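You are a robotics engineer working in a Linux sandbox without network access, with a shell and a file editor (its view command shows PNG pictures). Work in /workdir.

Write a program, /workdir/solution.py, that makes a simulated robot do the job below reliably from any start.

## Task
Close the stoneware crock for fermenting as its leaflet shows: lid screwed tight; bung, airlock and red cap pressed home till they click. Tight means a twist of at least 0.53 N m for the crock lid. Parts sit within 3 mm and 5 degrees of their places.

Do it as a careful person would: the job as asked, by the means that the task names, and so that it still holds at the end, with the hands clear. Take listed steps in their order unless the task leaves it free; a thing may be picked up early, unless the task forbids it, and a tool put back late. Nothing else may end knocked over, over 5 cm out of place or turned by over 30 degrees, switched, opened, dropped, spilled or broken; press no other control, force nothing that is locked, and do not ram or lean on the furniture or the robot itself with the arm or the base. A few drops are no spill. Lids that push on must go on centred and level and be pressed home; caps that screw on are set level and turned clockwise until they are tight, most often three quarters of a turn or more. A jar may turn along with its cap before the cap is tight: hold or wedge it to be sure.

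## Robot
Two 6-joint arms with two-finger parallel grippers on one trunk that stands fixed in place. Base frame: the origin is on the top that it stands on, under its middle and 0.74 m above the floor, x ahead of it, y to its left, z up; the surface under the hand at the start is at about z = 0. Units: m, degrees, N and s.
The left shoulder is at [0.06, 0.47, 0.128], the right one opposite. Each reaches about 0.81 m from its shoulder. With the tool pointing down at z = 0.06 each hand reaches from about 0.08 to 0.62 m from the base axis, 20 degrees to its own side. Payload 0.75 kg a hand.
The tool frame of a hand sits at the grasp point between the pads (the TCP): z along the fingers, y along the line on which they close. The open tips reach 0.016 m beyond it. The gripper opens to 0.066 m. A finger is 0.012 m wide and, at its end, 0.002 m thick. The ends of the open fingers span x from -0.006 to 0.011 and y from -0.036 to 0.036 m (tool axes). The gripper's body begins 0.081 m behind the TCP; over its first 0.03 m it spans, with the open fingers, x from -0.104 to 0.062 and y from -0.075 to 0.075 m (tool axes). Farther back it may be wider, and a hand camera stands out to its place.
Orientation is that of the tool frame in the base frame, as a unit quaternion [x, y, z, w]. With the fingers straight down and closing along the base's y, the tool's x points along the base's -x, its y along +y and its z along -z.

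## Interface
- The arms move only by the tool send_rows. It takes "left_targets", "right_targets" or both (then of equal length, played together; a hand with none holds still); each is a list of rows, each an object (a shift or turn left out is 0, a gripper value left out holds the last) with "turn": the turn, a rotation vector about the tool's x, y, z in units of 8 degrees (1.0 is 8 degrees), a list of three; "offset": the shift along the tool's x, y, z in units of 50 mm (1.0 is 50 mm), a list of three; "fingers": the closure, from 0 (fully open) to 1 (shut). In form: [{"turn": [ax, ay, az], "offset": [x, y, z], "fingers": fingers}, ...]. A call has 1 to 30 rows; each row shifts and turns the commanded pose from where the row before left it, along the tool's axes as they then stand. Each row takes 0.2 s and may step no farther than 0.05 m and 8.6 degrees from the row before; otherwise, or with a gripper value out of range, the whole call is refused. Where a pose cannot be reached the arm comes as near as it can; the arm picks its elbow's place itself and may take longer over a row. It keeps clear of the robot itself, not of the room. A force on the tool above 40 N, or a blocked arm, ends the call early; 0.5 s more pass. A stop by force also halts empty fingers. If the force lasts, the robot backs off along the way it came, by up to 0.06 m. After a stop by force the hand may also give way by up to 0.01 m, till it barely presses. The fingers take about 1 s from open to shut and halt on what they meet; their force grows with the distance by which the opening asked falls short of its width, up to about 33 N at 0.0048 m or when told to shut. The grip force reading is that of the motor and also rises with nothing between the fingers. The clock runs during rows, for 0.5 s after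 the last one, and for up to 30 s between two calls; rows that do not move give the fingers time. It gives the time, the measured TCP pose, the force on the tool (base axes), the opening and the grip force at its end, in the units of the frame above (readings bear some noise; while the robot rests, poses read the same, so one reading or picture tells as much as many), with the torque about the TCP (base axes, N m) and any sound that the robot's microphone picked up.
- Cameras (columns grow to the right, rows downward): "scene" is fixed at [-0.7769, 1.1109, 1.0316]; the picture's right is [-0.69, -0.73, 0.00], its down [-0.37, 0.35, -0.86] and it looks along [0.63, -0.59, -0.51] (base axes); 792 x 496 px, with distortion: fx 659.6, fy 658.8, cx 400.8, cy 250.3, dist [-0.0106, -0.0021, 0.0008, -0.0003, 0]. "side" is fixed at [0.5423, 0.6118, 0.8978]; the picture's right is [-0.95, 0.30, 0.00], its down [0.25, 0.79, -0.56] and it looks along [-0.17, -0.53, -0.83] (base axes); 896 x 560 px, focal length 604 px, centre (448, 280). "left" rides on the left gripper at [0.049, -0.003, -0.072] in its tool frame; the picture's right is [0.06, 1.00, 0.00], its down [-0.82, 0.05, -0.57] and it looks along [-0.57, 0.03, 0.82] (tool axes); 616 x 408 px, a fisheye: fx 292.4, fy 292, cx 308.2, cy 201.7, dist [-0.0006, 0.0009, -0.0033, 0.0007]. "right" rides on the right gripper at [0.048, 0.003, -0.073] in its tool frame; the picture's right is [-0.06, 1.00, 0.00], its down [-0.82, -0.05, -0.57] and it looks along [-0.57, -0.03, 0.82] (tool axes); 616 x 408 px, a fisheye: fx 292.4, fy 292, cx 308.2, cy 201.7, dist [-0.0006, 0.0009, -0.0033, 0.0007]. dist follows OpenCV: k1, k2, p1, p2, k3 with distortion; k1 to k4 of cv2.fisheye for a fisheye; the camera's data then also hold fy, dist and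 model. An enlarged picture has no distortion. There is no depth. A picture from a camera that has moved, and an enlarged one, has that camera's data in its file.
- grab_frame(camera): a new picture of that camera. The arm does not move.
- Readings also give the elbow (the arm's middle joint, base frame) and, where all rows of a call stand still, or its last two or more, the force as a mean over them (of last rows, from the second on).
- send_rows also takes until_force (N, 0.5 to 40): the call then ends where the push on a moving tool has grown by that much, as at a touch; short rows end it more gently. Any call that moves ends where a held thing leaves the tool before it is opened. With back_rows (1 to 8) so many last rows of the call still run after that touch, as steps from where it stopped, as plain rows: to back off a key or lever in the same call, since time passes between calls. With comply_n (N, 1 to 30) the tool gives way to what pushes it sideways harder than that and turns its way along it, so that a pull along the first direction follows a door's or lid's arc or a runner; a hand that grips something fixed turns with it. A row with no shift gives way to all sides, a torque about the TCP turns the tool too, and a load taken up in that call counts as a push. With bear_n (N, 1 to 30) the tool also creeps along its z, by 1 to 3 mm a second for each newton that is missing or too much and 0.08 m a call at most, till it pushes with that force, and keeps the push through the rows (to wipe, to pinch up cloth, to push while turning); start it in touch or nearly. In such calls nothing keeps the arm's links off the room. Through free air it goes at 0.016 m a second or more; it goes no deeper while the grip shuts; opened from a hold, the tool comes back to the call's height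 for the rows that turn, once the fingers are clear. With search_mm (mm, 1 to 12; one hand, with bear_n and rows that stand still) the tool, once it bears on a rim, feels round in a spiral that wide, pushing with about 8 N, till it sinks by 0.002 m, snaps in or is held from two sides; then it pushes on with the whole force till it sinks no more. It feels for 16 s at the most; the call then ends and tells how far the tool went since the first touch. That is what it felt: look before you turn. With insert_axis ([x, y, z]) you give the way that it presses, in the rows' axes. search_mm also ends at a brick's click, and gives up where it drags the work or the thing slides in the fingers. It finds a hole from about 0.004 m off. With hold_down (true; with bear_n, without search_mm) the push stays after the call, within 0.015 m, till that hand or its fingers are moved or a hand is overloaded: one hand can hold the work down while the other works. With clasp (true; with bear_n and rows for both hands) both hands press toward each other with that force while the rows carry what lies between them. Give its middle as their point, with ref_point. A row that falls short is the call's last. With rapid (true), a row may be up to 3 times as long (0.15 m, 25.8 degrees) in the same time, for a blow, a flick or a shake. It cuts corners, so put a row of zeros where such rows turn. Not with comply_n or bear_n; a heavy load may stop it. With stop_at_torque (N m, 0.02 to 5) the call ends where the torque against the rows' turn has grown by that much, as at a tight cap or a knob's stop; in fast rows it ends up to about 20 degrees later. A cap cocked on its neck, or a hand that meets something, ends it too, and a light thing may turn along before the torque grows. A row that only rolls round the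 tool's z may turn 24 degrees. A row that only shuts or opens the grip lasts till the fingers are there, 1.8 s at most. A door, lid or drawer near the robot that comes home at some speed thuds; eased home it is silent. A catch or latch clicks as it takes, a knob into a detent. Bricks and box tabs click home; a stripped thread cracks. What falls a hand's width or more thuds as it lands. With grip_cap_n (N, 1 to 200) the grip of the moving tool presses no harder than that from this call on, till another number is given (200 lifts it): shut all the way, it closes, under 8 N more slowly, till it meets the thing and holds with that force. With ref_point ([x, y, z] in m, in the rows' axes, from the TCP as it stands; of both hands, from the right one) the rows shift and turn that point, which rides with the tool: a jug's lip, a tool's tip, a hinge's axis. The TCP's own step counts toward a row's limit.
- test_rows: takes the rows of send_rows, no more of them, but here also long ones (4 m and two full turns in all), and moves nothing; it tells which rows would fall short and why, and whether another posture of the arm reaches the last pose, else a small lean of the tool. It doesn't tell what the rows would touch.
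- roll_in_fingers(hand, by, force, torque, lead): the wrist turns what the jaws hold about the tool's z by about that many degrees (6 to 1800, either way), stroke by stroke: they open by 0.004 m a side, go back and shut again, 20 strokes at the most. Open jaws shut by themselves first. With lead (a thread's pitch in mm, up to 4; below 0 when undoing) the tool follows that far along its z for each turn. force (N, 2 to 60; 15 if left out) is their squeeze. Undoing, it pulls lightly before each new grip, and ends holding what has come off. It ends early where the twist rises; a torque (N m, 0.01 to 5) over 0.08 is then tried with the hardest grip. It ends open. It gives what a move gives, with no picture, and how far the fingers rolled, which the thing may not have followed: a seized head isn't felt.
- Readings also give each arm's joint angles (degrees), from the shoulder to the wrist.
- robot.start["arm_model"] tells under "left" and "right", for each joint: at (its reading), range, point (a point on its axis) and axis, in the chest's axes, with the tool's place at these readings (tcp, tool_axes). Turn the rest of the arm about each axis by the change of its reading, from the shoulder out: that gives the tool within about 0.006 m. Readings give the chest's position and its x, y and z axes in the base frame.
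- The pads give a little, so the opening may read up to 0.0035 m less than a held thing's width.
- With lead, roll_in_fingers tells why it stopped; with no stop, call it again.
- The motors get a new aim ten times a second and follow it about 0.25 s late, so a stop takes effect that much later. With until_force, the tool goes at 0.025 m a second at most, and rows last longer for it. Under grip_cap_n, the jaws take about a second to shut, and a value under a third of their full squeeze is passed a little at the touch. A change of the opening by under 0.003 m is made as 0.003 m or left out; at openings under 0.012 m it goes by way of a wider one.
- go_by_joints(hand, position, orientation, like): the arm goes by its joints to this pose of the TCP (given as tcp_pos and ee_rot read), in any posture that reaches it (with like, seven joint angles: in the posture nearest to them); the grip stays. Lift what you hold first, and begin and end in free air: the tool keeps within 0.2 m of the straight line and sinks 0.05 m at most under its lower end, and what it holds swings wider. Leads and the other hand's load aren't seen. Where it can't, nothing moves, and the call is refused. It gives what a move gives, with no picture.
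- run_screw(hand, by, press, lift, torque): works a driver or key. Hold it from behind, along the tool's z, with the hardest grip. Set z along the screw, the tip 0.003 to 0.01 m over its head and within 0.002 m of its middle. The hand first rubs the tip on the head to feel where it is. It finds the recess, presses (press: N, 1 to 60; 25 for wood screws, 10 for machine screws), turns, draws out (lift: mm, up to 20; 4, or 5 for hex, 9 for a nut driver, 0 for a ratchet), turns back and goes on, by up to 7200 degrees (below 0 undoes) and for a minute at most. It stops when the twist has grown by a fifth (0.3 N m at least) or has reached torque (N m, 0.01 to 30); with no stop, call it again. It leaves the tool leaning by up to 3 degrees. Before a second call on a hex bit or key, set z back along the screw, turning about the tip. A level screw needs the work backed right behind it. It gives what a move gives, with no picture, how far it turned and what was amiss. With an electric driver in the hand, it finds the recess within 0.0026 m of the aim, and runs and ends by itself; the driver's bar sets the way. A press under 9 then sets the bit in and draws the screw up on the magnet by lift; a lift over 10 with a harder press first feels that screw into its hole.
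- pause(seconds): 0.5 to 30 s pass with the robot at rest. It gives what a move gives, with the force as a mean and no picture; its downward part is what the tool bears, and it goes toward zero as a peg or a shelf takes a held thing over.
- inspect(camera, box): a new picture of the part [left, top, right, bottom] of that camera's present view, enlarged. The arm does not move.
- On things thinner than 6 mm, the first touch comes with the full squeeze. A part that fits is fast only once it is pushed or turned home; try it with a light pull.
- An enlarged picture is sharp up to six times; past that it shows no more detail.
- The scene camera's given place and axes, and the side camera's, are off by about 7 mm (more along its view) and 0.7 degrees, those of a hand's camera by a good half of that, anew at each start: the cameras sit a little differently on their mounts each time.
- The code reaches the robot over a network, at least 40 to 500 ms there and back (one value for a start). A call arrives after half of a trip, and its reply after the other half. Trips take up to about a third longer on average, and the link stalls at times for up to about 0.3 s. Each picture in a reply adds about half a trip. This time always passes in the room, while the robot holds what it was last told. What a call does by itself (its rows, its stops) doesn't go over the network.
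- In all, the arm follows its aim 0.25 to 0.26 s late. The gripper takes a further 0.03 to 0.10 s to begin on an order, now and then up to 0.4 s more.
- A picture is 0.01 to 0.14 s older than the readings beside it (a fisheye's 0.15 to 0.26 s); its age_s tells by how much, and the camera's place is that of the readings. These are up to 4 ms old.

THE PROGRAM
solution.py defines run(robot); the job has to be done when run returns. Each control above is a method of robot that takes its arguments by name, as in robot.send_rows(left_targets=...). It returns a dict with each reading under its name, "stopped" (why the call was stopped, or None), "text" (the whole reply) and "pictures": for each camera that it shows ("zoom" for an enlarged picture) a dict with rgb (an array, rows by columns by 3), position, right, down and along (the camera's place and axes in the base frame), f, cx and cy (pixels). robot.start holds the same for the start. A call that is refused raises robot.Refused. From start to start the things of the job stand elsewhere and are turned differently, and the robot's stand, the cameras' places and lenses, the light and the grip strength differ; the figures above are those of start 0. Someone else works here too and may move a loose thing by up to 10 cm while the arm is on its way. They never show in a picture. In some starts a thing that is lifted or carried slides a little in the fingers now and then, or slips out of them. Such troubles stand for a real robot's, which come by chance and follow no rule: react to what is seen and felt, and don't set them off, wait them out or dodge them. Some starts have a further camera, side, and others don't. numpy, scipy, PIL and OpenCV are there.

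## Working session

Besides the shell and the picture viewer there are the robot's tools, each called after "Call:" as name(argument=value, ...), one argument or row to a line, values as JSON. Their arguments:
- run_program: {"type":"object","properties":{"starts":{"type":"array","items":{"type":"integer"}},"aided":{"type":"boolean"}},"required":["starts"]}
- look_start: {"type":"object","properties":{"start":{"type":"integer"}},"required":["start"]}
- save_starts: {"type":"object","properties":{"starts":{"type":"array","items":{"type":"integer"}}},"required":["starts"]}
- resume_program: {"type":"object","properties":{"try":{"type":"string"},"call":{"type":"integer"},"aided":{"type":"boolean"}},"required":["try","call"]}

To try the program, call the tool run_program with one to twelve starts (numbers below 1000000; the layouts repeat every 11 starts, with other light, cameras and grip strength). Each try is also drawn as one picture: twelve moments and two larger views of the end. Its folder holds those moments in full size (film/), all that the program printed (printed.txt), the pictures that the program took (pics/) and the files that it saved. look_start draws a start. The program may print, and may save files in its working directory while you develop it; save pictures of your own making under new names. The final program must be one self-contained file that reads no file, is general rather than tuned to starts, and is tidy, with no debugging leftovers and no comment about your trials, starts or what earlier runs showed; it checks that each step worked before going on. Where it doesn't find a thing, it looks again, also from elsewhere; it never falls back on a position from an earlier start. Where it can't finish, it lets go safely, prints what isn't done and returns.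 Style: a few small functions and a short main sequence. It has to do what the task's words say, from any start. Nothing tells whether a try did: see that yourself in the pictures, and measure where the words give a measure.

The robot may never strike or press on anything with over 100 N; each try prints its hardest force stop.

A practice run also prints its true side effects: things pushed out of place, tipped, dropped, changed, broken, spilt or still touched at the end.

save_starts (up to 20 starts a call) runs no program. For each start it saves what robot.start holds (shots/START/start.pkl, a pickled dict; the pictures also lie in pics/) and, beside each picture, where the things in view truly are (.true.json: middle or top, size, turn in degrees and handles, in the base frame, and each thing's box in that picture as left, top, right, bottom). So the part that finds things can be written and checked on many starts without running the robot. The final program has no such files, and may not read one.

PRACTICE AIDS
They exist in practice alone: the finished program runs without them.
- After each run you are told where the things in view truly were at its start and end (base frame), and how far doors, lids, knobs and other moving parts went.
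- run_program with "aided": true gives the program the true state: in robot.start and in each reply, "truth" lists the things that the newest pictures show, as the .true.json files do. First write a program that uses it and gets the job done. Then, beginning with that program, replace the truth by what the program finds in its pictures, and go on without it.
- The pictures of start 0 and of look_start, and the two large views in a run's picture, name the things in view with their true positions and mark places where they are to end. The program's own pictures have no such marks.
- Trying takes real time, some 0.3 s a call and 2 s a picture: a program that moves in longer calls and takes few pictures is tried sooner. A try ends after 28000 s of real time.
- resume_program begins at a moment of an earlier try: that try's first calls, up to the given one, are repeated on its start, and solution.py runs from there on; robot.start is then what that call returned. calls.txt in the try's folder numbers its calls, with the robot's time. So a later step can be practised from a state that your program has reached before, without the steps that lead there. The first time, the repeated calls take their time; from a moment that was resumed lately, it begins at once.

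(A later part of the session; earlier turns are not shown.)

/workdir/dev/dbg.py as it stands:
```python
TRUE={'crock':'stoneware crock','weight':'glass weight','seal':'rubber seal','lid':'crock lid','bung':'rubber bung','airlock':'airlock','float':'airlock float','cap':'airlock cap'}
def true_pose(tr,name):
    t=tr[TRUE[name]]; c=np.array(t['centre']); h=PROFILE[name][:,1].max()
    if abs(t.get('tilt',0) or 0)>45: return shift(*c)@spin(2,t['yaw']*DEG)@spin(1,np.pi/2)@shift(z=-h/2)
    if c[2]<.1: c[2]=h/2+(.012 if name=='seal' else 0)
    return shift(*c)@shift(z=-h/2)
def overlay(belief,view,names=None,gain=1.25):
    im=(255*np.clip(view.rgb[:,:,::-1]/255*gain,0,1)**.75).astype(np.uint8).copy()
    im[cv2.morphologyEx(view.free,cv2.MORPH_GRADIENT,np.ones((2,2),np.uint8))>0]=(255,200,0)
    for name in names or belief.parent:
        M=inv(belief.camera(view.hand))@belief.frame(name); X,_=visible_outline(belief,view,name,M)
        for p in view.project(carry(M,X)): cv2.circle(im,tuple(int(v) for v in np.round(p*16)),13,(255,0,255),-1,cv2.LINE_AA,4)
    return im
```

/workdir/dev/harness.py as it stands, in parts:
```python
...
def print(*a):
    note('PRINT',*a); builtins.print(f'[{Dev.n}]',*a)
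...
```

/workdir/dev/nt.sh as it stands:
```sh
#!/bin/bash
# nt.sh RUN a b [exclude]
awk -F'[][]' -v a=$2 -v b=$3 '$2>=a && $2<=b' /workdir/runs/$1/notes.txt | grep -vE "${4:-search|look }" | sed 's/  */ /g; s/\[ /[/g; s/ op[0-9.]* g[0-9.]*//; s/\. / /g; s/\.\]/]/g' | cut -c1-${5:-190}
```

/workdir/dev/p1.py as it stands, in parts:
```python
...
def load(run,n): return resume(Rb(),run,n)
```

```bash
cd /workdir; cat /tmp/rk.py; python3 /tmp/rk.py 042; cat /tmp/q2.py; cat dev/mk.sh; ls dev; ls runs/042_start66 | head -30
```

```text
import pickle,glob,numpy as np,re,sys
np.set_printoptions(precision=1,suppress=True,floatmode='fixed',sign=' ')
for d in sorted(g for p in sys.argv[1:] for g in glob.glob(f'runs/{p}_*')):
    log=pickle.load(open(d+'/log.pkl','rb')); N=open(d+'/notes.txt').read()
    R=[(i,t) for i,(c,kw,r) in enumerate(log) for t in r.get('truth',[]) if t['name']=='seal rest']
    a,b=R[0][1],R[-1][1]; m=re.search(r'\[(\d+)\] plan_grip ===== seal (.*)',N); g=int(re.search(r'\[(\d+)\] grasp seal',N)[1])
    h=m[2].split()[0]; T={}
    for c,kw,r in log[:g]: T.update({x['name']:x for x in r.get('truth',[])})
    p=np.array(log[g][2][h+'_tcp_pos'])-a['centre']; ang=(np.degrees(np.arctan2(p[1],p[0]))-a['yaw'])%360
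    print(d[5:],m[2],f"grip at {ang:3.0f} moved {np.linalg.norm(np.array(a['centre'])-b['centre'])*1e3:3.0f} turned {b['yaw']-a['yaw']:3.0f}",a['size'])
042_start58 left tilt 0 worth 1.16  grip at 310 moved   4 turned   0 [0.062, 0.125, 0.012]
042_start64 left tilt 0 worth 1.17  grip at 330 moved   4 turned   1 [0.062, 0.125, 0.012]
042_start65 left tilt 5 worth 1.15  grip at 124 moved   3 turned   0 [0.062, 0.125, 0.012]
042_start66 left tilt 20 worth 0.84  grip at 326 moved  29 turned  27 [0.062, 0.125, 0.012]
042_start67 left tilt 0 worth 1.15  grip at 308 moved   4 turned  -1 [0.062, 0.125, 0.012]
042_start68 left tilt 0 worth 1.16  grip at 149 moved   4 turned  -5 [0.062, 0.125, 0.012]
042_start69 left tilt 0 worth 1.15  grip at 309 moved   1 turned   1 [0.062, 0.125, 0.012]
042_start70 left tilt 15 worth 0.98  grip at 144 moved   4 turned   0 [0.062, 0.125, 0.012]
042_start71 left tilt 20 worth 0.79  grip at 126 moved   3 turned   0 [0.062, 0.125, 0.012]
042_start72 left tilt 45 worth 0.39  grip at  94 moved   4 turned  -4 [0.062, 0.125, 0.012]
042_start73 left tilt 15 worth 1.03  grip at 143 moved   4 turned   0 [0.062, 0.125, 0.012]
042_start74 left tilt 0 worth 1.16  grip at 161 moved   2 turned   2 [0.062, 0.125, 0.012]
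import pickle,sys,numpy as np
np.set_printoptions(suppress=True,precision=1,linewidth=170)
log=pickle.load(open(f'runs/{sys.argv[1]}/log.pkl','rb'))
a,b=int(sys.argv[2]),int(sys.argv[3]); h=sys.argv[4]
for c,kw,r in log[a:b+1]:
    t={x['name']:x for x in r.get('truth',[])}
    print(r.get('n'),c[:6],np.array(r.get(h+'_tcp_pos',[0]))*1000,r.get(h+'_opening'),r.get(h+'_wrist_force'),*[f"{np.array(t[n]['centre'])*1000} t{t[n]['tilt']} y{t[n]['yaw']}" for n in sys.argv[5:] if n in t])
#!/bin/bash
cd /workdir; cat src/[a-h]_*.py dev/dbg.py dev/harness.py "$@" > solution.py; python3 -c "import ast;ast.parse(open('solution.py').read())"
base.py
cal.pkl
cal.py
cal2.py
cal3.py
col.py
core.py
dbg.py
det.pkl
det.py
det2.py
ds.pkl
ds.py
e1.py
e10.py
e11.py
e12.py
e13.py
e14.py
e15.py
e16.py
e17.py
e18.py
e19.py
e2.py
e20.py
e21.py
e22.py
e23.py
e24.py
e3.py
e4.py
e5.py
e6.py
e7.py
e8.py
e9.py
exp.py
fing.pkl
fing.py
fit0.py
g.npy
geo.py
geo2.py
geo3.py
geo4.py
harness.py
k1.py
k2.py
k3.py
k4.py
k5.py
k6.py
mk.sh
mont.py
nt.sh
p1.py
pics
sh.py
shapes0.py
sum.py
t1.py
t2.py
t3.py
t4.py
t5.py
t6.py
t7.py
t8.py
tr.py
views.pkl
calls.txt
film
film.png
log.pkl
notes.txt
o051.jpg
o054.jpg
o061.jpg
o065.jpg
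o066.jpg
o070.jpg
o071.jpg
o096.jpg
o097.jpg
o109.jpg
o112.jpg
o123.jpg
o127.jpg
o128.jpg
o132.jpg
o133.jpg
o141.jpg
o142.jpg
o153.jpg
o156.jpg
o163.jpg
o168.jpg
o169.jpg
o174.jpg
o175.jpg
```

```bash
cd /workdir; python3 /tmp/q2.py 042_start66 104 124 left 'seal rest' ; dev/nt.sh 042_start66 100 125 zzzz 220; python3 - <<'E'
import pickle
log=pickle.load(open('runs/042_start66/log.pkl','rb'))
for t in log[0][2]['truth']: print(t)
E
```

```text
104 inspec [0] None None [443. 199.   6.] t0 y-86.0
105 send_r [198.4 369.6 306.5] 0.0658 [4.5, -1.6, 3.7] [443. 199.   6.] t0 y-86.0
106 send_r [197.  369.8 306.3] 0.0288 [3.4, -3.3, 5.3] [443. 199.   6.] t0 y-86.0
107 send_r [416.8 163.3  78.2] 0.0288 [-3.8, 4.3, 0.5] [443. 199.   6.] t0 y-86.0
108 pause [417.  162.9  78.1] 0.0288 [-2.9, 3.6, 1.1] [443. 199.   6.] t0 y-86.0
109 grab_f [0] None None [443. 199.   6.] t0 y-86.0
110 send_r [419.5 159.3  57.1] 0.0288 [1.9, -1.0, 3.2] [443. 199.   6.] t0 y-86.0
111 pause [418.9 159.1  55.8] 0.0288 [3.0, -0.5, 2.8] [443. 199.   6.] t0 y-86.0
112 inspec [0] None None [443. 199.   6.] t0 y-86.0
113 send_r [418.  158.5  39.3] 0.0288 [1.0, -1.4, 2.9] [443. 199.   6.] t0 y-86.0
114 send_r [417.9 160.5  29.3] 0.0288 [-1.4, 2.1, 1.6] [443. 199.   6.] t0 y-86.0
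115 send_r [418.9 160.3  29.4] 0.0288 [0.2, -0.9, 2.7] [443. 199.   6.] t0 y-86.0
116 send_r [417.9 159.7  29.2] 0.0288 [-0.2, 1.5, 1.7] [443. 199.   6.] t0 y-86.0
117 send_r [418.4 159.3  29.2] 0.0288 [-0.1, 0.3, 2.8] [443. 199.   6.] t0 y-86.0
118 send_r [418.1 160.8  28.6] 0.0288 [-5.2, 4.4, -1.0] [443. 199.   6.] t0 y-86.0
119 send_r [419.7 159.1  31.7] 0.0288 [-5.4, 5.7, -0.8] [443. 199.   6.] t0 y-86.0
120 send_r [419.9 158.8  31.9] 0.007 [-2.3, 2.6, 0.3] [419. 216.   6.] t0 y-59.0
121 send_r [419.4 161.   80.3] 0.007 [0.2, 0.7, -5.2] [419. 216.   6.] t0 y-59.0
122 pause [419.8 161.1  81.6] 0.007 [1.0, -1.0, -3.9] [419. 216.   6.] t0 y-59.0
123 grab_f [0] None None [419. 216.   6.] t0 y-59.0
124 send_r [338.4  -9.  205.4] 0.007 [-6.5, 11.5, -5.8] [419. 216.   6.] t0 y-59.0
[103] search seal 0 left wide 0.84 share 0.95 at [443.5 194.6 17.5] axis [-0 -0 1] off [0.5 -4.4 2.5] axis.true 1.0
[104] search seal 0 left zoom 0.72 share 0.88 at [443.8 195.2 17.7] axis [0 -0 1] off [0.8 -3.8 2.7] axis.true 1.0
[105] plan_grip ===== seal left tilt 20 worth 0.84 
[109] look left crock:0.65 seal:0.83
[112] look left zoom seal:0.84
[120] MOVED seal [0.443, 0.199, 0.015] -> [0.434, 0.203, 0.016] tilt 1
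[120] grasp seal miss[-1.4 1 -1.2 -0.4 -0.4 -0 ] F[-2.3 2.6 0.3] M[-7 -7 1]
[123] look left crock:0.62 seal:0.58
[123] take bel[53.3 209.1 65.5] tilt[-0.9 -1.1] | true seal[51 211 66] t1 y-74 F[1 -1 -3.9] M[-8 -12 -6]
{'name': 'stoneware crock', 'centre': [0.383, -0.006, 0.081], 'size': [0.16, 0.16, 0.162], 'yaw': 117.0, 'tilt': 0, 'foot_top_z': [0.0, 0.162]}
{'name': 'glass weight', 'centre': [0.312, 0.204, 0.017], 'size': [0.074, 0.074, 0.034], 'yaw': -52.0, 'tilt': 0, 'foot_top_z': [0.0, 0.034]}
{'name': 'rubber seal', 'centre': [0.443, 0.199, 0.015], 'size': [0.106, 0.106, 0.006], 'yaw': -86.0, 'tilt': 0, 'foot_top_z': [0.012, 0.018]}
{'name': 'airlock float', 'centre': [0.135, 0.081, 0.015], 'size': [0.023, 0.023, 0.03], 'yaw': -169.0, 'tilt': 0, 'foot_top_z': [0.0, 0.03]}
{'name': 'crock lid', 'centre': [0.497, -0.24, 0.022], 'size': [0.119, 0.119, 0.044], 'yaw': -92.0, 'tilt': 0, 'foot_top_z': [0.0, 0.044]}
{'name': 'rubber bung', 'centre': [0.376, -0.419, 0.013], 'size': [0.029, 0.029, 0.026], 'yaw': -7.0, 'tilt': 0, 'foot_top_z': [0.0, 0.026]}
{'name': 'airlock', 'centre': [0.168, -0.018, 0.017], 'size': [0.035, 0.035, 0.074], 'yaw': 145.0, 'tilt': 91, 'foot_top_z': [-0.001, 0.035]}
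{'name': 'airlock cap', 'centre': [0.275, -0.345, 0.006], 'size': [0.042, 0.042, 0.012], 'yaw': 10.0, 'tilt': 0, 'foot_top_z': [0.0, 0.012]}
{'name': 'airlock holder', 'centre': [0.3, -0.23, 0.013], 'size': [0.13, 0.05, 0.026], 'yaw': -90.0, 'tilt': 0, 'foot_top_z': [0.0, 0.026]}
{'name': 'seal rest', 'centre': [0.443, 0.199, 0.006], 'size': [0.062, 0.125, 0.012], 'yaw': -86.0, 'tilt': 0, 'foot_top_z': [0.0, 0.012]}
{'name': 'fermenting crock leaflet', 'centre': [0.633, 0.254, 0.133], 'size': [0.42, 0.193, 0.265], 'yaw': -88.0, 'tilt': 0, 'foot_top_z': [0.0, 0.265]}
{'name': 'light switch rocker', 'centre': [0.734, 0.1, 0.453], 'handles': [[0.734, 0.1, 0.433]], 'moves': 'turns', 'axis': [0.0, -1.0, 0.0], 'pivot': [0.735, 0.1, 0.453], 'now': 7.0, 'shut_open': [-7.0, 7.0]}
```

```bash
cd /workdir/dev; ls ../runs/042_start66/pics | sed -n 1,60p | tr '\n' ' '; cat dbg.py | head -80; cat harness.py | head -80
```

```text
000_left.json 000_left.png 000_right.json 000_right.png 000_scene.json 000_scene.png 000_side.json 000_side.png 007_left.json 007_left.png 008_zoom.json 008_zoom.png 009_zoom.json 009_zoom.png 011_zoom.json 011_zoom.png 012_zoom.json 012_zoom.png 016_left.json 016_left.png 017_zoom.json 017_zoom.png 018_zoom.json 018_zoom.png 023_left.json 023_left.png 024_zoom.json 024_zoom.png 025_zoom.json 025_zoom.png 029_left.json 029_left.png 030_zoom.json 030_zoom.png 031_zoom.json 031_zoom.png 037_right.json 037_right.png 038_zoom.json 038_zoom.png 042_right.json 042_right.png 046_right.json 046_right.png 047_zoom.json 047_zoom.png 051_right.json 051_right.png 052_zoom.json 052_zoom.png 053_zoom.json 053_zoom.png 059_left.json 059_left.png 060_zoom.json 060_zoom.png 067_left.json 067_left.png 071_zoom.json 071_zoom.png TRUE={'crock':'stoneware crock','weight':'glass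 weight','seal':'rubber seal','lid':'crock lid','bung':'rubber bung','airlock':'airlock','float':'airlock float','cap':'airlock cap'}
def true_pose(tr,name):
    t=tr[TRUE[name]]; c=np.array(t['centre']); h=PROFILE[name][:,1].max()
    if abs(t.get('tilt',0) or 0)>45: return shift(*c)@spin(2,t['yaw']*DEG)@spin(1,np.pi/2)@shift(z=-h/2)
    if c[2]<.1: c[2]=h/2+(.012 if name=='seal' else 0)
    return shift(*c)@shift(z=-h/2)
def overlay(belief,view,names=None,gain=1.25):
    im=(255*np.clip(view.rgb[:,:,::-1]/255*gain,0,1)**.75).astype(np.uint8).copy()
    im[cv2.morphologyEx(view.free,cv2.MORPH_GRADIENT,np.ones((2,2),np.uint8))>0]=(255,200,0)
    for name in names or belief.parent:
        M=inv(belief.camera(view.hand))@belief.frame(name); X,_=visible_outline(belief,view,name,M)
        for p in view.project(carry(M,X)): cv2.circle(im,tuple(int(v) for v in np.round(p*16)),13,(255,0,255),-1,cv2.LINE_AA,4)
    return im

import pickle, time as _time, traceback, builtins
np.set_printoptions(suppress=True,linewidth=170,precision=1)
class Dev:
    notes=''; log=[]; truth={}; n=0; last={}; cell=None; t0=_time.time(); lines=[]; fit=None
def note(*a):
    Dev.lines.append(f'[{Dev.n}] '+' '.join(str(x) for x in a))
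def print(*a):
    note('PRINT',*a); builtins.print(f'[{Dev.n}]',*a)
def _strip(r):
    r=dict(r)
    if r.get('pictures'): r['pictures']={k:{a:b for a,b in p.items() if a!='rgb'} for k,p in r['pictures'].items()}
    return r
_init=Cell.__init__
def _i(s,robot):
    _init(s,robot); Dev.cell=s; Dev.log=[('start',{},_strip(robot.start))]; Dev.last.update(robot.start)
    Dev.truth.update({t['name']:t for t in robot.start.get('truth',[])})
Cell.__init__=_i
_call=Cell.call
def _c(s,control,**kw):
    r=_call(s,control,**kw); Dev.n+=1; rr=_strip(r); rr['n']=Dev.n; Dev.log.append((control,kw,rr)); Dev.last.update(r)
    for t in r.get('truth',[]):
        old=Dev.truth.get(t['name'])
        if old and t['name'] in TRUE.values() and old['centre'][2]<.12 and norm(np.array(old['centre'])-t['centre'])>.004:
            n=[k for k in TRUE if TRUE[k]==t['name']][0]
            if s.belief.parent.get(n) not in SIDE: note('MOVED',n,old['centre'],'->',t['centre'],'tilt',t.get('tilt'))
        Dev.truth[t['name']]=t
    if r['stopped']: note('stopped:',r['stopped'])
    if r.get('heard'): note('heard:',r['heard'])
    return r
Cell.call=_c
_view=Cell.view
def _v(s,hand,around=None):
    Dev.view=_view(s,hand,around); Dev.notes=''
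    b=s.belief; Dev.log[-1][2]['belief']=pickle.dumps({k:getattr(b,k) for k in vars(b)})
    return Dev.view
Cell.view=_v
_match=match
def match(belief,view,name,M,S):
    f=_match(belief,view,name,M,S); Dev.fit=f; return f
_fit=fit_part
def fit_part(belief,view,name,*a,**k):
    Dev.fit=None; ok=_fit(belief,view,name,*a,**k)
    if Dev.fit is not None: Dev.notes+=f' {name}{"" if ok else "!"}:{Dev.fit.share:.2f}'
    return ok
_look=Cell.look
def _l(s,hand,around=None):
    r=_look(s,hand,around); note(f'   look {hand}{"" if around is None else " zoom"}',Dev.notes)
    cv2.imwrite(f'o{Dev.n:03d}.jpg',overlay(s.belief,Dev.view)); return r
Cell.look=_l
_search=search
def search(belief,view,name,lean):
    fs=_search(belief,view,name,lean); f=best(fs)
    if f and f.worth>.2:
        T=f.pose@step(f.fit.step)@shift(z=PROFILE[name][:,1].max()/2); t=Dev.truth.get(TRUE[name])
        note(f'   search {name} {lean} {view.hand} {"wide" if view.picture.get("model")=="fisheye" else "zoom"} {f.worth:.2f} share {f.fit.share:.2f} at {T[:3,3]*1000} axis {T[:3,2]}',t and f"off {(T[:3,3]-t['centre'])*1000} axis.true {T[:3,2]@true_pose(Dev.truth,name)[:3,2]:.1f}")
    return fs
def tilt_of(T): return np.degrees(T[:2,2])
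def fm(h): return f"F{np.array(Dev.last[h+'_wrist_force'])} M{np.array(Dev.last[h+'_torque'])*100} op{Dev.last[h+'_opening']*1000:.1f} g{Dev.last[h+'_grasp_force']}"
def tr(*names):
    if TRUE['crock'] not in Dev.truth: return ''
    k=np.array(Dev.truth[TRUE['crock']]['centre'])*[1,1,0]
    return ' '.join(f"{n}{(np.array(Dev.truth[TRUE[n]]['centre'])-k*(n!='crock'))*1000} t{Dev.truth[TRUE[n]]['tilt']} y{Dev.truth[TRUE[n]]['yaw']:.0f}" for n in names if TRUE[n] in Dev.truth)
def stack():
    if TRUE['crock'] not in Dev.truth: return ''
    T=Dev.truth; k=np.array(T[TRUE['crock']]['centre'])*[1,1,0]
    return ' '.join(f"{n[0]}{np.round((np.array(T[TRUE[n]]['centre'])-k*(n!='crock'))*1000).astype(int).tolist()}t{T[TRUE[n]]['tilt']}".replace(' ','') for n in ('crock','bung','airlock','cap') if TRUE[n] in T and T[TRUE[n]]['centre'][2]>.08)
def bel(n):
    c=Dev.cell
    if n not in c.belief.parent: return f'{n} lost'
    T=c.frame(n)@shift(z=PROFILE[n][:,1].max()/2); return f"bel{(T[:3,3]-c.frame('crock')[:3,3])*1000} tilt{tilt_of(T)} | true {tr(n)}"
def _wrap(fn,say):
    f=globals()[fn]
    def g(*a,**k):
        r=f(*a,**k); note(fn,say(r,*a,**k)); return r
    globals()[fn]=g
_take=take
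def take(c,n,r):
    note('plan_grip',f"===== {n} {r.hand} tilt {np.degrees(np.arctan2(-r.take[2,0],-r.take[2,2])):.0f} worth {r.worth:.2f}",'' if r.stop is None else f'STOP {r.stop[:3,3]*1000} axis {r.stop[:3,2]}'); return _take(c,n,r)
_route=route
```

```bash
cd /workdir/dev; python3 mont.py 2 700 520 ../runs/042_start66/o109.jpg ../runs/042_start66/o112.jpg ../runs/042_start66/o123.jpg ../runs/042_start66/pics/105_zoom.png; ls ../runs/042_start66/pics | grep -E "^1[0-2]" | grep png
```

```text
120_zoom.png
121_zoom.png
129_left.png[ WARN:0@0.045] global loadsave.cpp:275 findDecoder imread_('../runs/042_start66/pics/105_zoom.png'): can't open/read file: check file path/integrity
Traceback (most recent call last):
  File "/workdir/dev/mont.py", line 14, in <module>
    mont(sys.argv[4:],'/workdir/pics/m.png',int(sys.argv[1]),int(sys.argv[2]),int(sys.argv[3]))
    ~~~~^^^^^^^^^^^^^^^^^^^^^^^^^^^^^^^^^^^^^^^^^^^^^^^^^^^^^^^^^^^^^^^^^^^^^^^^^^^^^^^^^^^^^^^
  File "/workdir/dev/mont.py", line 7, in mont
    s=min(w/im.shape[1],hh/im.shape[0]); im=cv2.resize(im,None,fx=s,fy=s,interpolation=cv2.INTER_AREA if s<1 else cv2.INTER_CUBIC)
            ^^^^^^^^
AttributeError: 'NoneType' object has no attribute 'shape'
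```

View /workdir/pics/m.png

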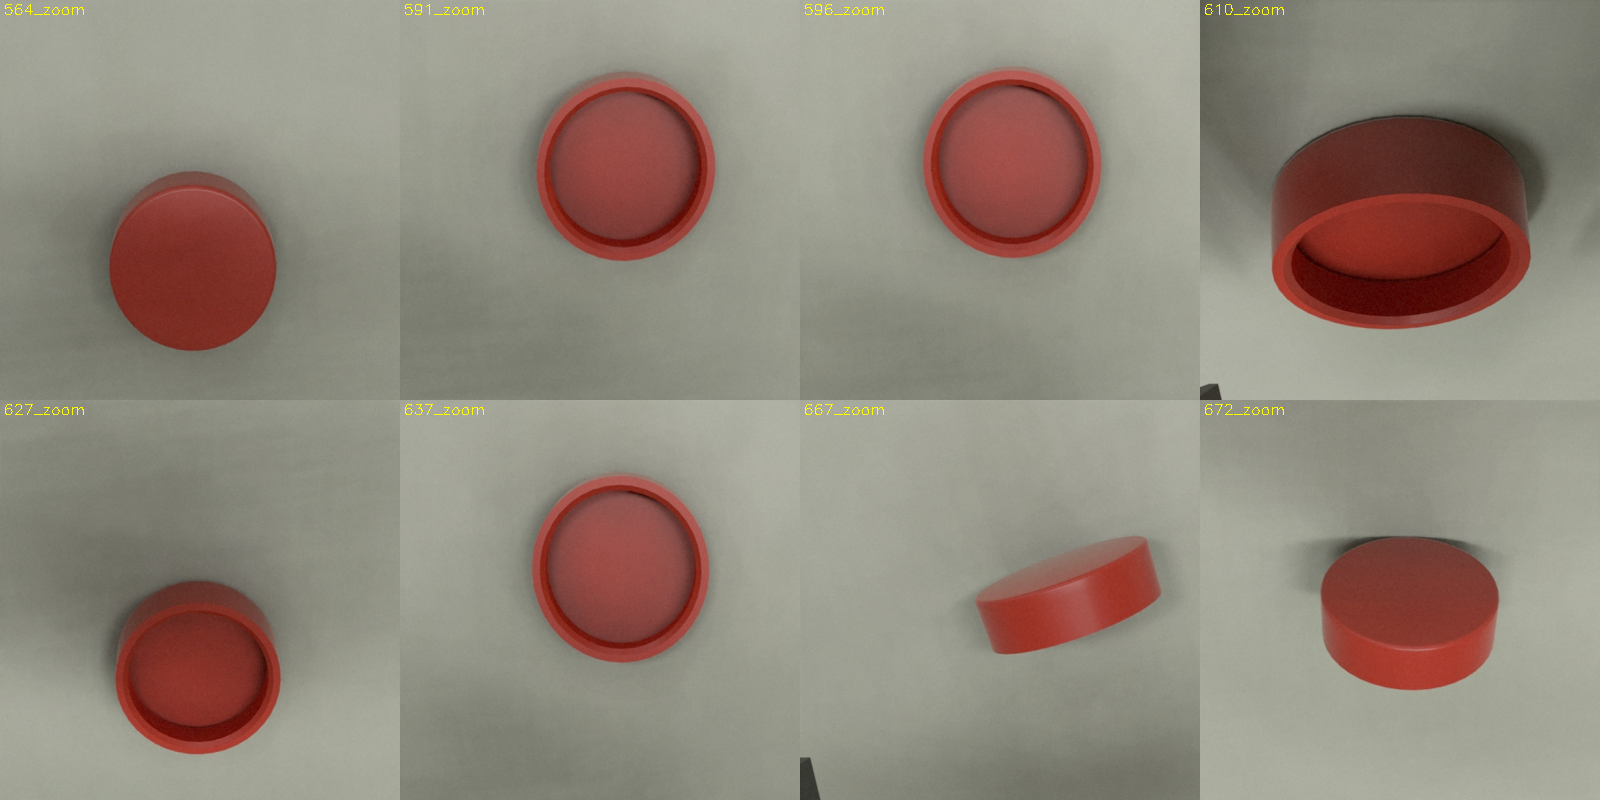

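```bash
cd /workdir/dev; python3 mont.py 2 700 520 ../runs/042_start66/o109.jpg ../runs/042_start66/o112.jpg ../runs/042_start66/o123.jpg ../runs/042_start66/pics/120_zoom.png
```

```text
(no output)
```

View /workdir/pics/m.png

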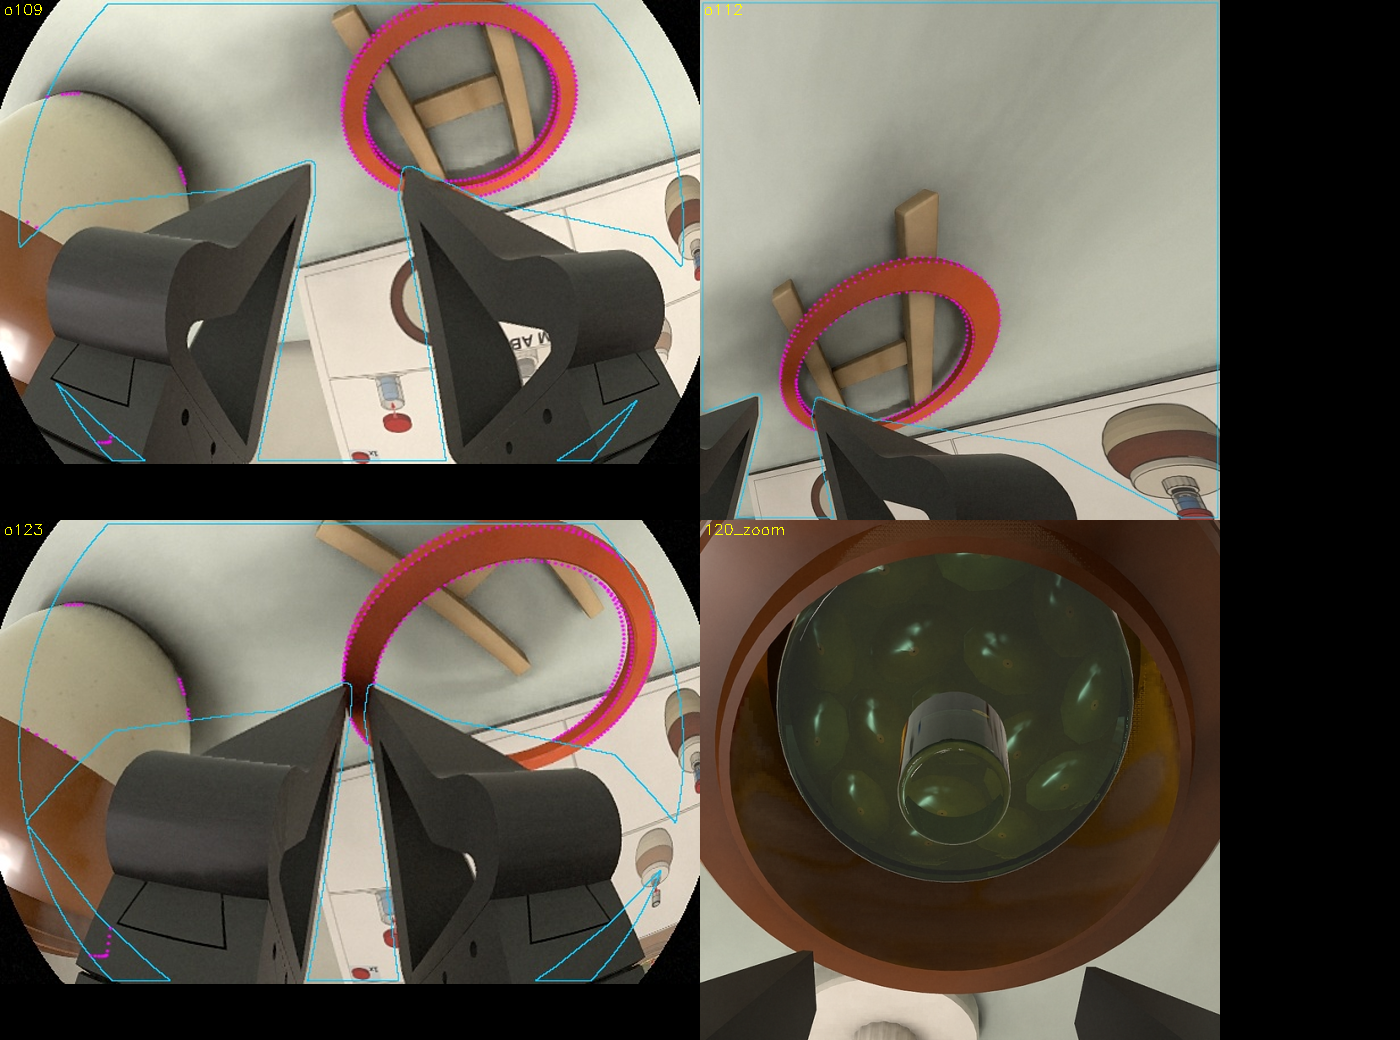

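```bash
cd /workdir; cat src/c_vision.py; cat dev/p1.py; sed -n 80,140p dev/harness.py
```

```text
# ---------------------------------------------------------------- pictures

Fit = namedtuple('Fit', 'step H g share count')
Find = namedtuple('Find', 'worth pose fit')


def camera_pose(picture):
    axes = np.array([picture['right'], picture['down'], picture['along']]).T
    return pose(Rotation.from_matrix(axes).as_matrix(), picture['position'])


class View:
    """One picture of a hand's camera, fisheye or enlarged."""

    def __init__(self, hand, picture):
        self.hand, self.picture, self.rgb = hand, picture, picture['rgb'].astype(np.float32)
        self.tone = cv2.GaussianBlur(np.sqrt(self.rgb + 2), (0, 0), .8)
        gx, gy = (cv2.Sobel(self.tone, cv2.CV_32F, *d) / 8 for d in ((1, 0), (0, 1)))
        grain = np.dstack([(gx * gx - gy * gy).sum(2), (2 * gx * gy).sum(2)])
        strength = norm(grain, axis=2, keepdims=True)
        self.noise = max(.025, float(np.sqrt(np.median(strength))))
        self.grain = grain / (strength + (3 * self.noise) ** 2)
        self.free = np.zeros(self.rgb.shape[:2], np.uint8)
        self.free[3:-3, 3:-3] = 1
        if picture.get('model') == 'fisheye':
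            v, u = np.indices(self.free.shape)
            self.free[np.hypot(u - picture['cx'], v - picture['cy']) > picture['f']] = 0

    def project(self, X):
        p, r = self.picture, np.hypot(X[..., 0], X[..., 1]) + 1e-12
        if p.get('model') == 'fisheye':
            angle = np.arctan2(r, X[..., 2])
            scale = angle * np.polyval([*p['dist'][::-1], 1], np.minimum(angle, 1.3) ** 2) / r
        else:
            scale = 1 / np.maximum(X[..., 2], 1e-3)
        return X[..., :2] * scale[..., None] * [p['f'], p.get('fy', p['f'])] + [p['cx'], p['cy']]

    def trace(self, M, X, tangent):
        """The pixels of outline points and the outline's normals there."""
        uv = self.project(carry(M, X))
        return uv, unit(self.project(carry(M, X + 1e-4 * tangent)) - uv)[..., ::-1] * [1, -1]

    def cover(self, X):
        """Leaves out what lies behind the hull of these points."""
        if X[:, 2].max() > 0:
            uv = self.project(X[X[:, 2] > 0]).clip(-3000, 3000)
            hull = cv2.convexHull(np.round(uv).astype(np.int32))
            cv2.fillConvexPoly(self.free, hull, 0)
            cv2.polylines(self.free, [hull], True, 0, 5)


def lookup(image, uv):
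    u, v = np.round(np.moveaxis(uv, -1, 0)).astype(int)
    return image[v.clip(0, image.shape[0] - 1), u.clip(0, image.shape[1] - 1)]


def outline(name, M, gap):
    """For poses M in a camera's frame: points on the part's outline, their tangents and normals, and which face it."""
    profile, M = PROFILE[name], M[..., None, :, :]
    run = np.diff(profile, axis=0)
    out = unit(run[:, ::-1] * [1, -1])
    eye = -np.einsum('...ij,...i->...j', M[..., :3, :3], M[..., :3, 3])
    away, bearing = np.hypot(eye[..., 0], eye[..., 1]) + 1e-9, np.arctan2(eye[..., 1], eye[..., 0])
    pieces = []

    def add(r, z, angle, along, normal, shown):
        r, z, c, s, shown = np.broadcast_arrays(r, z, np.cos(bearing + angle), np.sin(bearing + angle), shown)
        pieces.append((np.stack([r * c, r * s, z], -1),
                       np.stack([along[0] * c - along[2] * s, along[0] * s + along[2] * c, along[1] + 0 * c], -1),
                       np.stack([normal[0] * c, normal[0] * s, normal[1] + 0 * c], -1), shown[..., None]))

    for i in SHAPES[name].edges:
        r, z = profile[i]
        angle = np.linspace(0, 2 * np.pi, max(8, int(2 * np.pi * r / gap)), endpoint=False)
        facing = [n[0] * (away * np.cos(angle) - r) + n[1] * (eye[..., 2] - z) > 0 for n in (out[i - 1], out[i])]
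        add(r, z, angle, (0, 0, 1), out[i - 1] + out[i], facing[0] | facing[1])
    for (r, z), (dr, dz), normal in zip(profile, run, out):
        if dz > gap / 3:
            count = int(np.ceil(np.hypot(dr, dz) / gap))
            u, grazing = (np.arange(count) + .5) / count, (r + dr * (eye[..., 2] - z) / dz) / away
            for side in (1, -1):
                add(r + u * dr, z + u * dz, side * np.arccos(grazing.clip(-1, 1)), unit(np.array([dr, dz, 0])),
                    normal, abs(grazing) < 1)
    X, tangent, normal, shown = (np.concatenate(column, -2) for column in zip(*pieces))
    return X, tangent, normal, shown[..., 0]


def hides(name, M, X):
    """Which points X of the camera's frame lie behind the part at M."""
    X, eye = carry(inv(M), X), inv(M)[:3, 3]
    ray, hit = eye - X, np.zeros(len(X), bool)
    for (r0, z0), (r1, z1) in zip(PROFILE[name], PROFILE[name][1:]):
        if z0 == z1:
            t = (z0 - X[:, 2]) / (ray[:, 2] + 1e-12)
            r = norm(X[:, :2] + t[:, None] * ray[:, :2], axis=1)
            hit |= (t > 0) & (t < 1) & ((r - r0) * (r - r1) <= 0)
            continue
        slope = (r1 - r0) / (z1 - z0)
        cone = lambda p, lead: np.c_[p[:, :2], 1j * (lead + slope * p[:, 2])]
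        at, by = cone(X, r0 - slope * z0), cone(ray, 0)
        a, b, c = ((u * v).sum(1).real for u, v in ((by, by), (at, by), (at, at)))
        for side in (1, -1):
            t = (side * np.sqrt(np.maximum(b * b - a * c, 0)) - b) / (a + 1e-15)
            z = X[:, 2] + t * ray[:, 2]
            hit |= (b * b > a * c) & (t > 0) & (t < 1) & ((z - z0) * (z - z1) <= 0)
    return hit


def likeness(view, M, X, tangent, shown, blur):
    """How well the picture's edges run along an outline, for each of the poses M."""
    uv, n = view.trace(M, X, tangent)
    grain = lookup(cv2.GaussianBlur(view.grain * view.free[..., None], (0, 0), blur), uv)
    along = grain[..., 0] * (n[..., 0] ** 2 - n[..., 1] ** 2) + grain[..., 1] * 2 * n[..., 0] * n[..., 1]
    return (along * shown).sum(-1) / np.maximum(shown.sum(-1), 1)


def scatter(S, count):
    return RANDOM.multivariate_normal(np.zeros(6), S, count, check_valid='ignore')


def rough_fit(view, M, S, X, tangent):
    """The step from M, within the covariance S, that lays the outline best on the picture's edges."""
    few = RANDOM.permutation(len(X))[:70]
    X, tangent = X[few], tangent[few]
    uv, size = view.project(carry(M, X)), 1.5
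    blur = np.sqrt(np.mean((view.project(carry(M @ step(scatter(S, 50)), X)) - uv) ** 2))
    best, weight = np.zeros((1, 6)), inv(S + 1e-10 * np.eye(6))
    while blur * size > 1:
        tries = np.r_[best, best[RANDOM.integers(len(best), size=1200)] + size * scatter(S, 1200)]
        score = likeness(view, M @ step(tries), X, tangent, np.ones(len(X)), np.clip(blur * size / 8, .7, 5))
        score *= np.exp(-np.einsum('ni,ij,nj->n', tries, weight, tries) / 150)
        best, size = tries[np.argsort(-score)[:20]], size / 2.5
    return best[0]


def nearest_edges(view, uv, n, reach):
    """How far along its normal each point has an edge, and how clear that edge is (0 to 1)."""
    s = np.arange(-reach - 1.5, reach + 1.6, .5)
    strips = [((uv + k * n[:, ::-1] * [1, -1])[:, None] + s[:, None] * n[:, None]).astype(np.float32)
              for k in (-1.5, 0, 1.5)]
    tone = np.mean([cv2.remap(view.tone, strip, None, cv2.INTER_LINEAR) for strip in strips], 0)
    slope = norm(tone[:, 2:] - tone[:, :-2], axis=2)
    before, at, after, s = slope[:, :-2], slope[:, 1:-1], slope[:, 2:], s[2:-2]
    peak = at * ((at >= before) & (at >= after))
    j = np.arange(len(uv)), (np.sqrt(peak) * np.exp(-(s / reach) ** 2)).argmax(1)
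    fine = np.clip((before[j] - after[j]) / (before[j] - 2 * at[j] + after[j] - 1e-9), -1, 1) / 4
    return s[j[1]] + fine, peak[j] ** 2 / (peak[j] ** 2 + (3 * view.noise) ** 2)


def fine_fit(view, M, S, delta, points):
    """Refines the step from M on the edges. Gives it with its information, gradient and share of matched points."""
    for reach in (4, 3, 2, 2, 1.5, 1.5):
        X, tangent = points(M @ step(delta))
        if len(X) < 12:
            return Fit(delta, np.zeros((6, 6)), np.zeros(6), 0., 0)
        uv, n = view.trace(M @ step(delta), X, tangent)
        off, clear = nearest_edges(view, uv, n, reach)
        A = ((view.project(carry(M @ step(delta + 1e-5 * np.eye(6)), X)) - uv) * n).sum(-1).T / 1e-5
        wanted = off + A @ delta
        for _ in range(4):
            weight = clear / (1 + ((wanted - A @ delta) / (reach / 3)) ** 2)
            H, g = A.T @ (A * weight[:, None]), A.T @ (wanted * weight)
            delta = S @ solve(np.eye(6) + H @ S, g)
    return Fit(delta, H, g, np.mean(clear * (abs(wanted - A @ delta) < 1)), len(X))


def finger_corners(opening, side):
    return np.array([[(x, side * (y + opening / 2), z) for x in (x0, x1) for y in (y0, y1)]
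                     for z, x0, x1, y0, y1 in FINGER])


def cover_fingers(belief, view):
    for hand in SIDE:
        M = inv(belief.camera(view.hand)) @ belief.frame(hand)
        for side in (1, -1):
            corners = finger_corners(belief.opening[hand], side)
            rims = np.linspace(corners, corners[:, [1, 3, 0, 2]], 4, axis=1)
            slices = np.concatenate([np.linspace(a, b, 3) for a, b in zip(rims, rims[1:])]).reshape(-1, 16, 3)
            for a, b in zip(slices, slices[1:]):
                view.cover(carry(M, np.r_[a, b]))


def fit_mount(belief, view):
    """Learns from the open fingers in a hand's own picture how its camera sits."""
    a, b = FINGER_EDGES[:, 0], FINGER_EDGES[:, 1]
    X = np.linspace(a, b, 18)[2:-2].reshape(-1, 3) + [0, belief.opening[view.hand] / 2, 0]
    X, tangent = (np.r_[v, v * [1, -1, 1]] for v in (X, np.tile(unit(b - a), (14, 1))))
    M, J = belief.seen_from(view.hand, view.hand)
    S = J @ belief.P @ J.T
    fit = fine_fit(view, M, S, rough_fit(view, M, S, X, tangent), lambda _: (X, tangent))
    if fit.share > .6:
        belief.learn(J, fit.H, fit.g, np.diag(spread(.15, .05) ** 2))


def visible_outline(belief, view, name, M):
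    size = PROFILE[name].max()
    X, tangent, normal, shown = outline(name, M, np.clip(5 * norm(M[:3, 3]) / view.picture['f'], size / 60, size / 8))
    skin = carry(M, X + .3 * MM * normal)
    shown &= lookup(view.free, view.project(skin)) > 0
    for other in {name, *belief.parent}:
        if (other == name or other != SEE_THROUGH) and shown.any():
            at = M if other == name else inv(belief.camera(view.hand)) @ belief.frame(other)
            shown[shown] = ~hides(other, at, skin[shown])
    return X[shown], tangent[shown]


def match(belief, view, name, M, S):
    """Fits a part's outline within S of the pose M, as fine_fit does; None if too little of it is in sight."""
    X, tangent = visible_outline(belief, view, name, M)
    if len(X) >= 20:
        return fine_fit(view, M, S, rough_fit(view, M, S, X, tangent), partial(visible_outline, belief, view, name))


def fit_part(belief, view, name):
    """Fits a part near where it is believed to be. True if it is there, False if not, None if that is unclear."""
    if len(visible_outline(belief, view, name, inv(belief.camera(view.hand)) @ belief.frame(name))[0]) < 20:
        return None
    M, J = belief.seen_from(view.hand, name)
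    fit = match(belief, view, name, M, J @ belief.P @ J.T)
    if fit.share > .5:
        learn_fit(belief, view, name, fit)
        return True
    return None if fit.share > .33 else False


def learn_fit(belief, view, name, fit):
    """Takes in a fit, allowing for the errors of the part's shape and of the picture."""
    M, J = belief.seen_from(view.hand, name)
    sight, size, pixel = unit(inv(M)[:3, 3]), PROFILE[name].max(), norm(M[:3, 3]) / view.picture['f']
    floor = np.diag(np.r_[[(.1 * MM + .2 * pixel) ** 2] * 3, [((.15 * MM + .3 * pixel) / size) ** 2] * 3])
    floor[:3, :3] += np.outer(sight, sight) * (norm(M[:3, 3]) * (.05 * MM + .2 * pixel) / size) ** 2
    belief.learn(J, fit.H / 2, fit.g / 2, floor)


TABLE = np.mgrid[.03:.64:.004, -.56:.5:.004, 0:1].reshape(3, -1).T


def skin_points(name, share=1.):
    """Points on the part's surface, or drawn in to that share of its size."""
    middle = PROFILE[name].mean(0)
    r, z = (middle + share * (PROFILE[name] - middle)).T
    return carry(spin(2, np.arange(8) * np.pi / 4), np.c_[r, 0 * r, z]).reshape(-1, 3)


def resting_poses(name, lean):
    """The poses in which a part rests with that lean and its middle over the origin. The seal lies on a rack."""
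    T = spin(1, lean * DEG) @ shift(z=-PROFILE[name][:, 1].max() / 2)
    T = up(12 * MM * (name == 'seal') - carry(T, skin_points(name))[:, 2].min(), T)
    return spin(2, np.arange(0, 360, 15 if lean % 180 else 360) * DEG) @ T


def colour_map(view, table, colour, leeway):
    """How near each pixel comes to a colour (0 to 1), given pixels of which most show the bare table."""
    hue = np.log(cv2.GaussianBlur(view.rgb, (0, 0), 1.2) + 6)
    hue -= hue[..., 1:2] * [1, 0, 1]
    hue -= np.median(lookup(hue, table), 0)
    return view.free / (1 + (((hue - colour) / leeway) ** 2).sum(-1) ** 2 / 4)


def search(belief, view, name, lean):
    """Looks for a part on all of the table in view, by colour and outline. Gives the likeliest places."""
    eye, rests, size = inv(belief.camera(view.hand)), resting_poses(name, lean), PROFILE[name].max()
    uv = view.project(carry(eye, TABLE))
    in_view = (lookup(view.free, uv) > 0) & (norm(carry(eye, TABLE), axis=1) < .6)
    if in_view.sum() < 50:
        return []
    spots, uv, inside = pose(p=TABLE[in_view]), uv[in_view], RANDOM.permutation(skin_points(name, .75))[:48]
    like = colour_map(view, uv, SHAPES[name].colour, SHAPES[name].leeway)
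    colour = lambda M: lookup(like, view.project(carry(M, inside))).mean(-1)
    scale = view.picture['f'] / np.median(norm((eye @ spots)[:, :3, 3], axis=1))
    busy = lookup(cv2.GaussianBlur(norm(view.grain, axis=2) * view.free, (0, 0), 14 * MM * scale), uv)
    spots = spots[np.argsort(-colour(eye @ spots @ rests[0]) * busy)[:max(300, 2000 // len(rests))]]
    M = (eye @ spots[:, None] @ rests).reshape(-1, 4, 4)
    X, tangent, _, shown = outline(name, M, size / 10)
    score, finds = colour(M) ** 2 * likeness(view, M, X, tangent, shown, max(1.5, 1.8 * MM * scale)), []
    for _ in range(5):
        best = M[score.argmax()]
        score[(norm(M[:, :3, 3] - best[:3, 3], axis=1) < 12 * MM) & (M[:, :3, 2] @ best[:3, 2] > .9)] = -1
        fit = match(belief, view, name, best, np.diag(spread(4, (4, 4, 0)) ** 2))
        if fit:
            finds.append(Find(fit.share * colour(best @ step(fit.step)), inv(eye) @ best, fit))
    return finds
import sys,glob,time,re
exec(''.join(open(f).read() for f in sorted(glob.glob('/workdir/src/[a-h]_*.py'))+['/workdir/dev/dbg.py','/workdir/dev/harness.py']))
class Rb: pass
def load(run,n): return resume(Rb(),run,n)
_route=route
def route(b,h,goal):
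    e=clearance(b,h,joints(h,goal)[None],b.opening[h])[0]
    if e<0: note('TIGHT GOAL',h,round(e*1000,1))
    return _route(b,h,goal)
_wrap('set_down',lambda r,c,n,T: f"{tr(n)}")
_wrap('grasp',lambda r,c,h,n,H: f"{n} miss{c.miss(h,c.frame(h),c.frame(n)@H)/spread(1,1)} {fm(h)}")
_wrap('take',lambda r,c,n,g: f"{bel(n)} {fm(g.hand)}")
_wrap('align',lambda r,c,n,g: f"{bel(n)} {fm(g.hand)}")
_wrap('lower',lambda r,c,n,g: f"{bel(n)} {fm(g.hand)}")
_wrap('let_go',lambda r,c,h,n: f"{tr(n,'crock')} {fm(h)}")
_wrap('seated',lambda r,c,n,z: f"{r} {bel(n)}")
_wrap('turn_lid',lambda r,c,h,*a,**k: f"{r[0]/DEG:.0f} {r[1]} {tr('lid','crock')} {fm(h)}")
_push=Cell.push
def _p(s,h,path,f,*a,**k):
    r=_push(s,h,path,f,*a,**k); n=s.held(h)
    if f: note(f'push {f:.0f}',f'off{s.miss(h,path[-1],s.frame(h))/spread(1,1)}',fm(h),stack())
    return r
Cell.push=_p
_relax=Cell.relax
def _r(s,h):
    w=s.strain[h]/DEG; _relax(s,h); n=s.held(h)
    if w.any(): note('relax',w,fm(h),stack())
Cell.relax=_r
def save():
    pickle.dump(Dev.log,open('log.pkl','wb')); open('notes.txt','w').write('\n'.join(Dev.lines)+f'\nreal {_time.time()-Dev.t0:.0f} s, cpu {_time.process_time():.0f} s\n')
def resume(robot,run,n):
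    log=pickle.load(open(f'/workdir/runs/{run}/log.pkl','rb')); first=log[0][2]
    class R:
        def __getattr__(s,k): return getattr(robot,k)
    r=R(); r.start=dict(first); r.start['pictures']={k:dict(p,rgb=np.zeros((408,616,3),np.uint8)) for k,p in first['pictures'].items()}
    cell=Cell(r)
    for _,_,rep in log[1:n+1]:
        if 'belief' in rep:
            for k,v in pickle.loads(rep['belief']).items(): setattr(cell.belief,k,v)
        hd=str(rep.get('heard')); cell.snaps+=hd.count('snap'); cell.pops+=hd.count('pop'); cell.belief.read(rep); cell.felt={**cell.felt,**rep}; Dev.last.update(rep); Dev.truth.update({t['name']:t for t in rep.get('truth',[])})
    Dev.log=log[:n+1]; Dev.n=n
    for k in SHAPES:
        t=next((t for _,_,rep in log for t in rep.get('truth',[]) if t['name']==TRUE[k]),None)
        if t: cell.homes[k]=shift(*t['centre'][:2])
    return cell
main=run
def run(robot):
    try: main(robot)
    finally: save()
```

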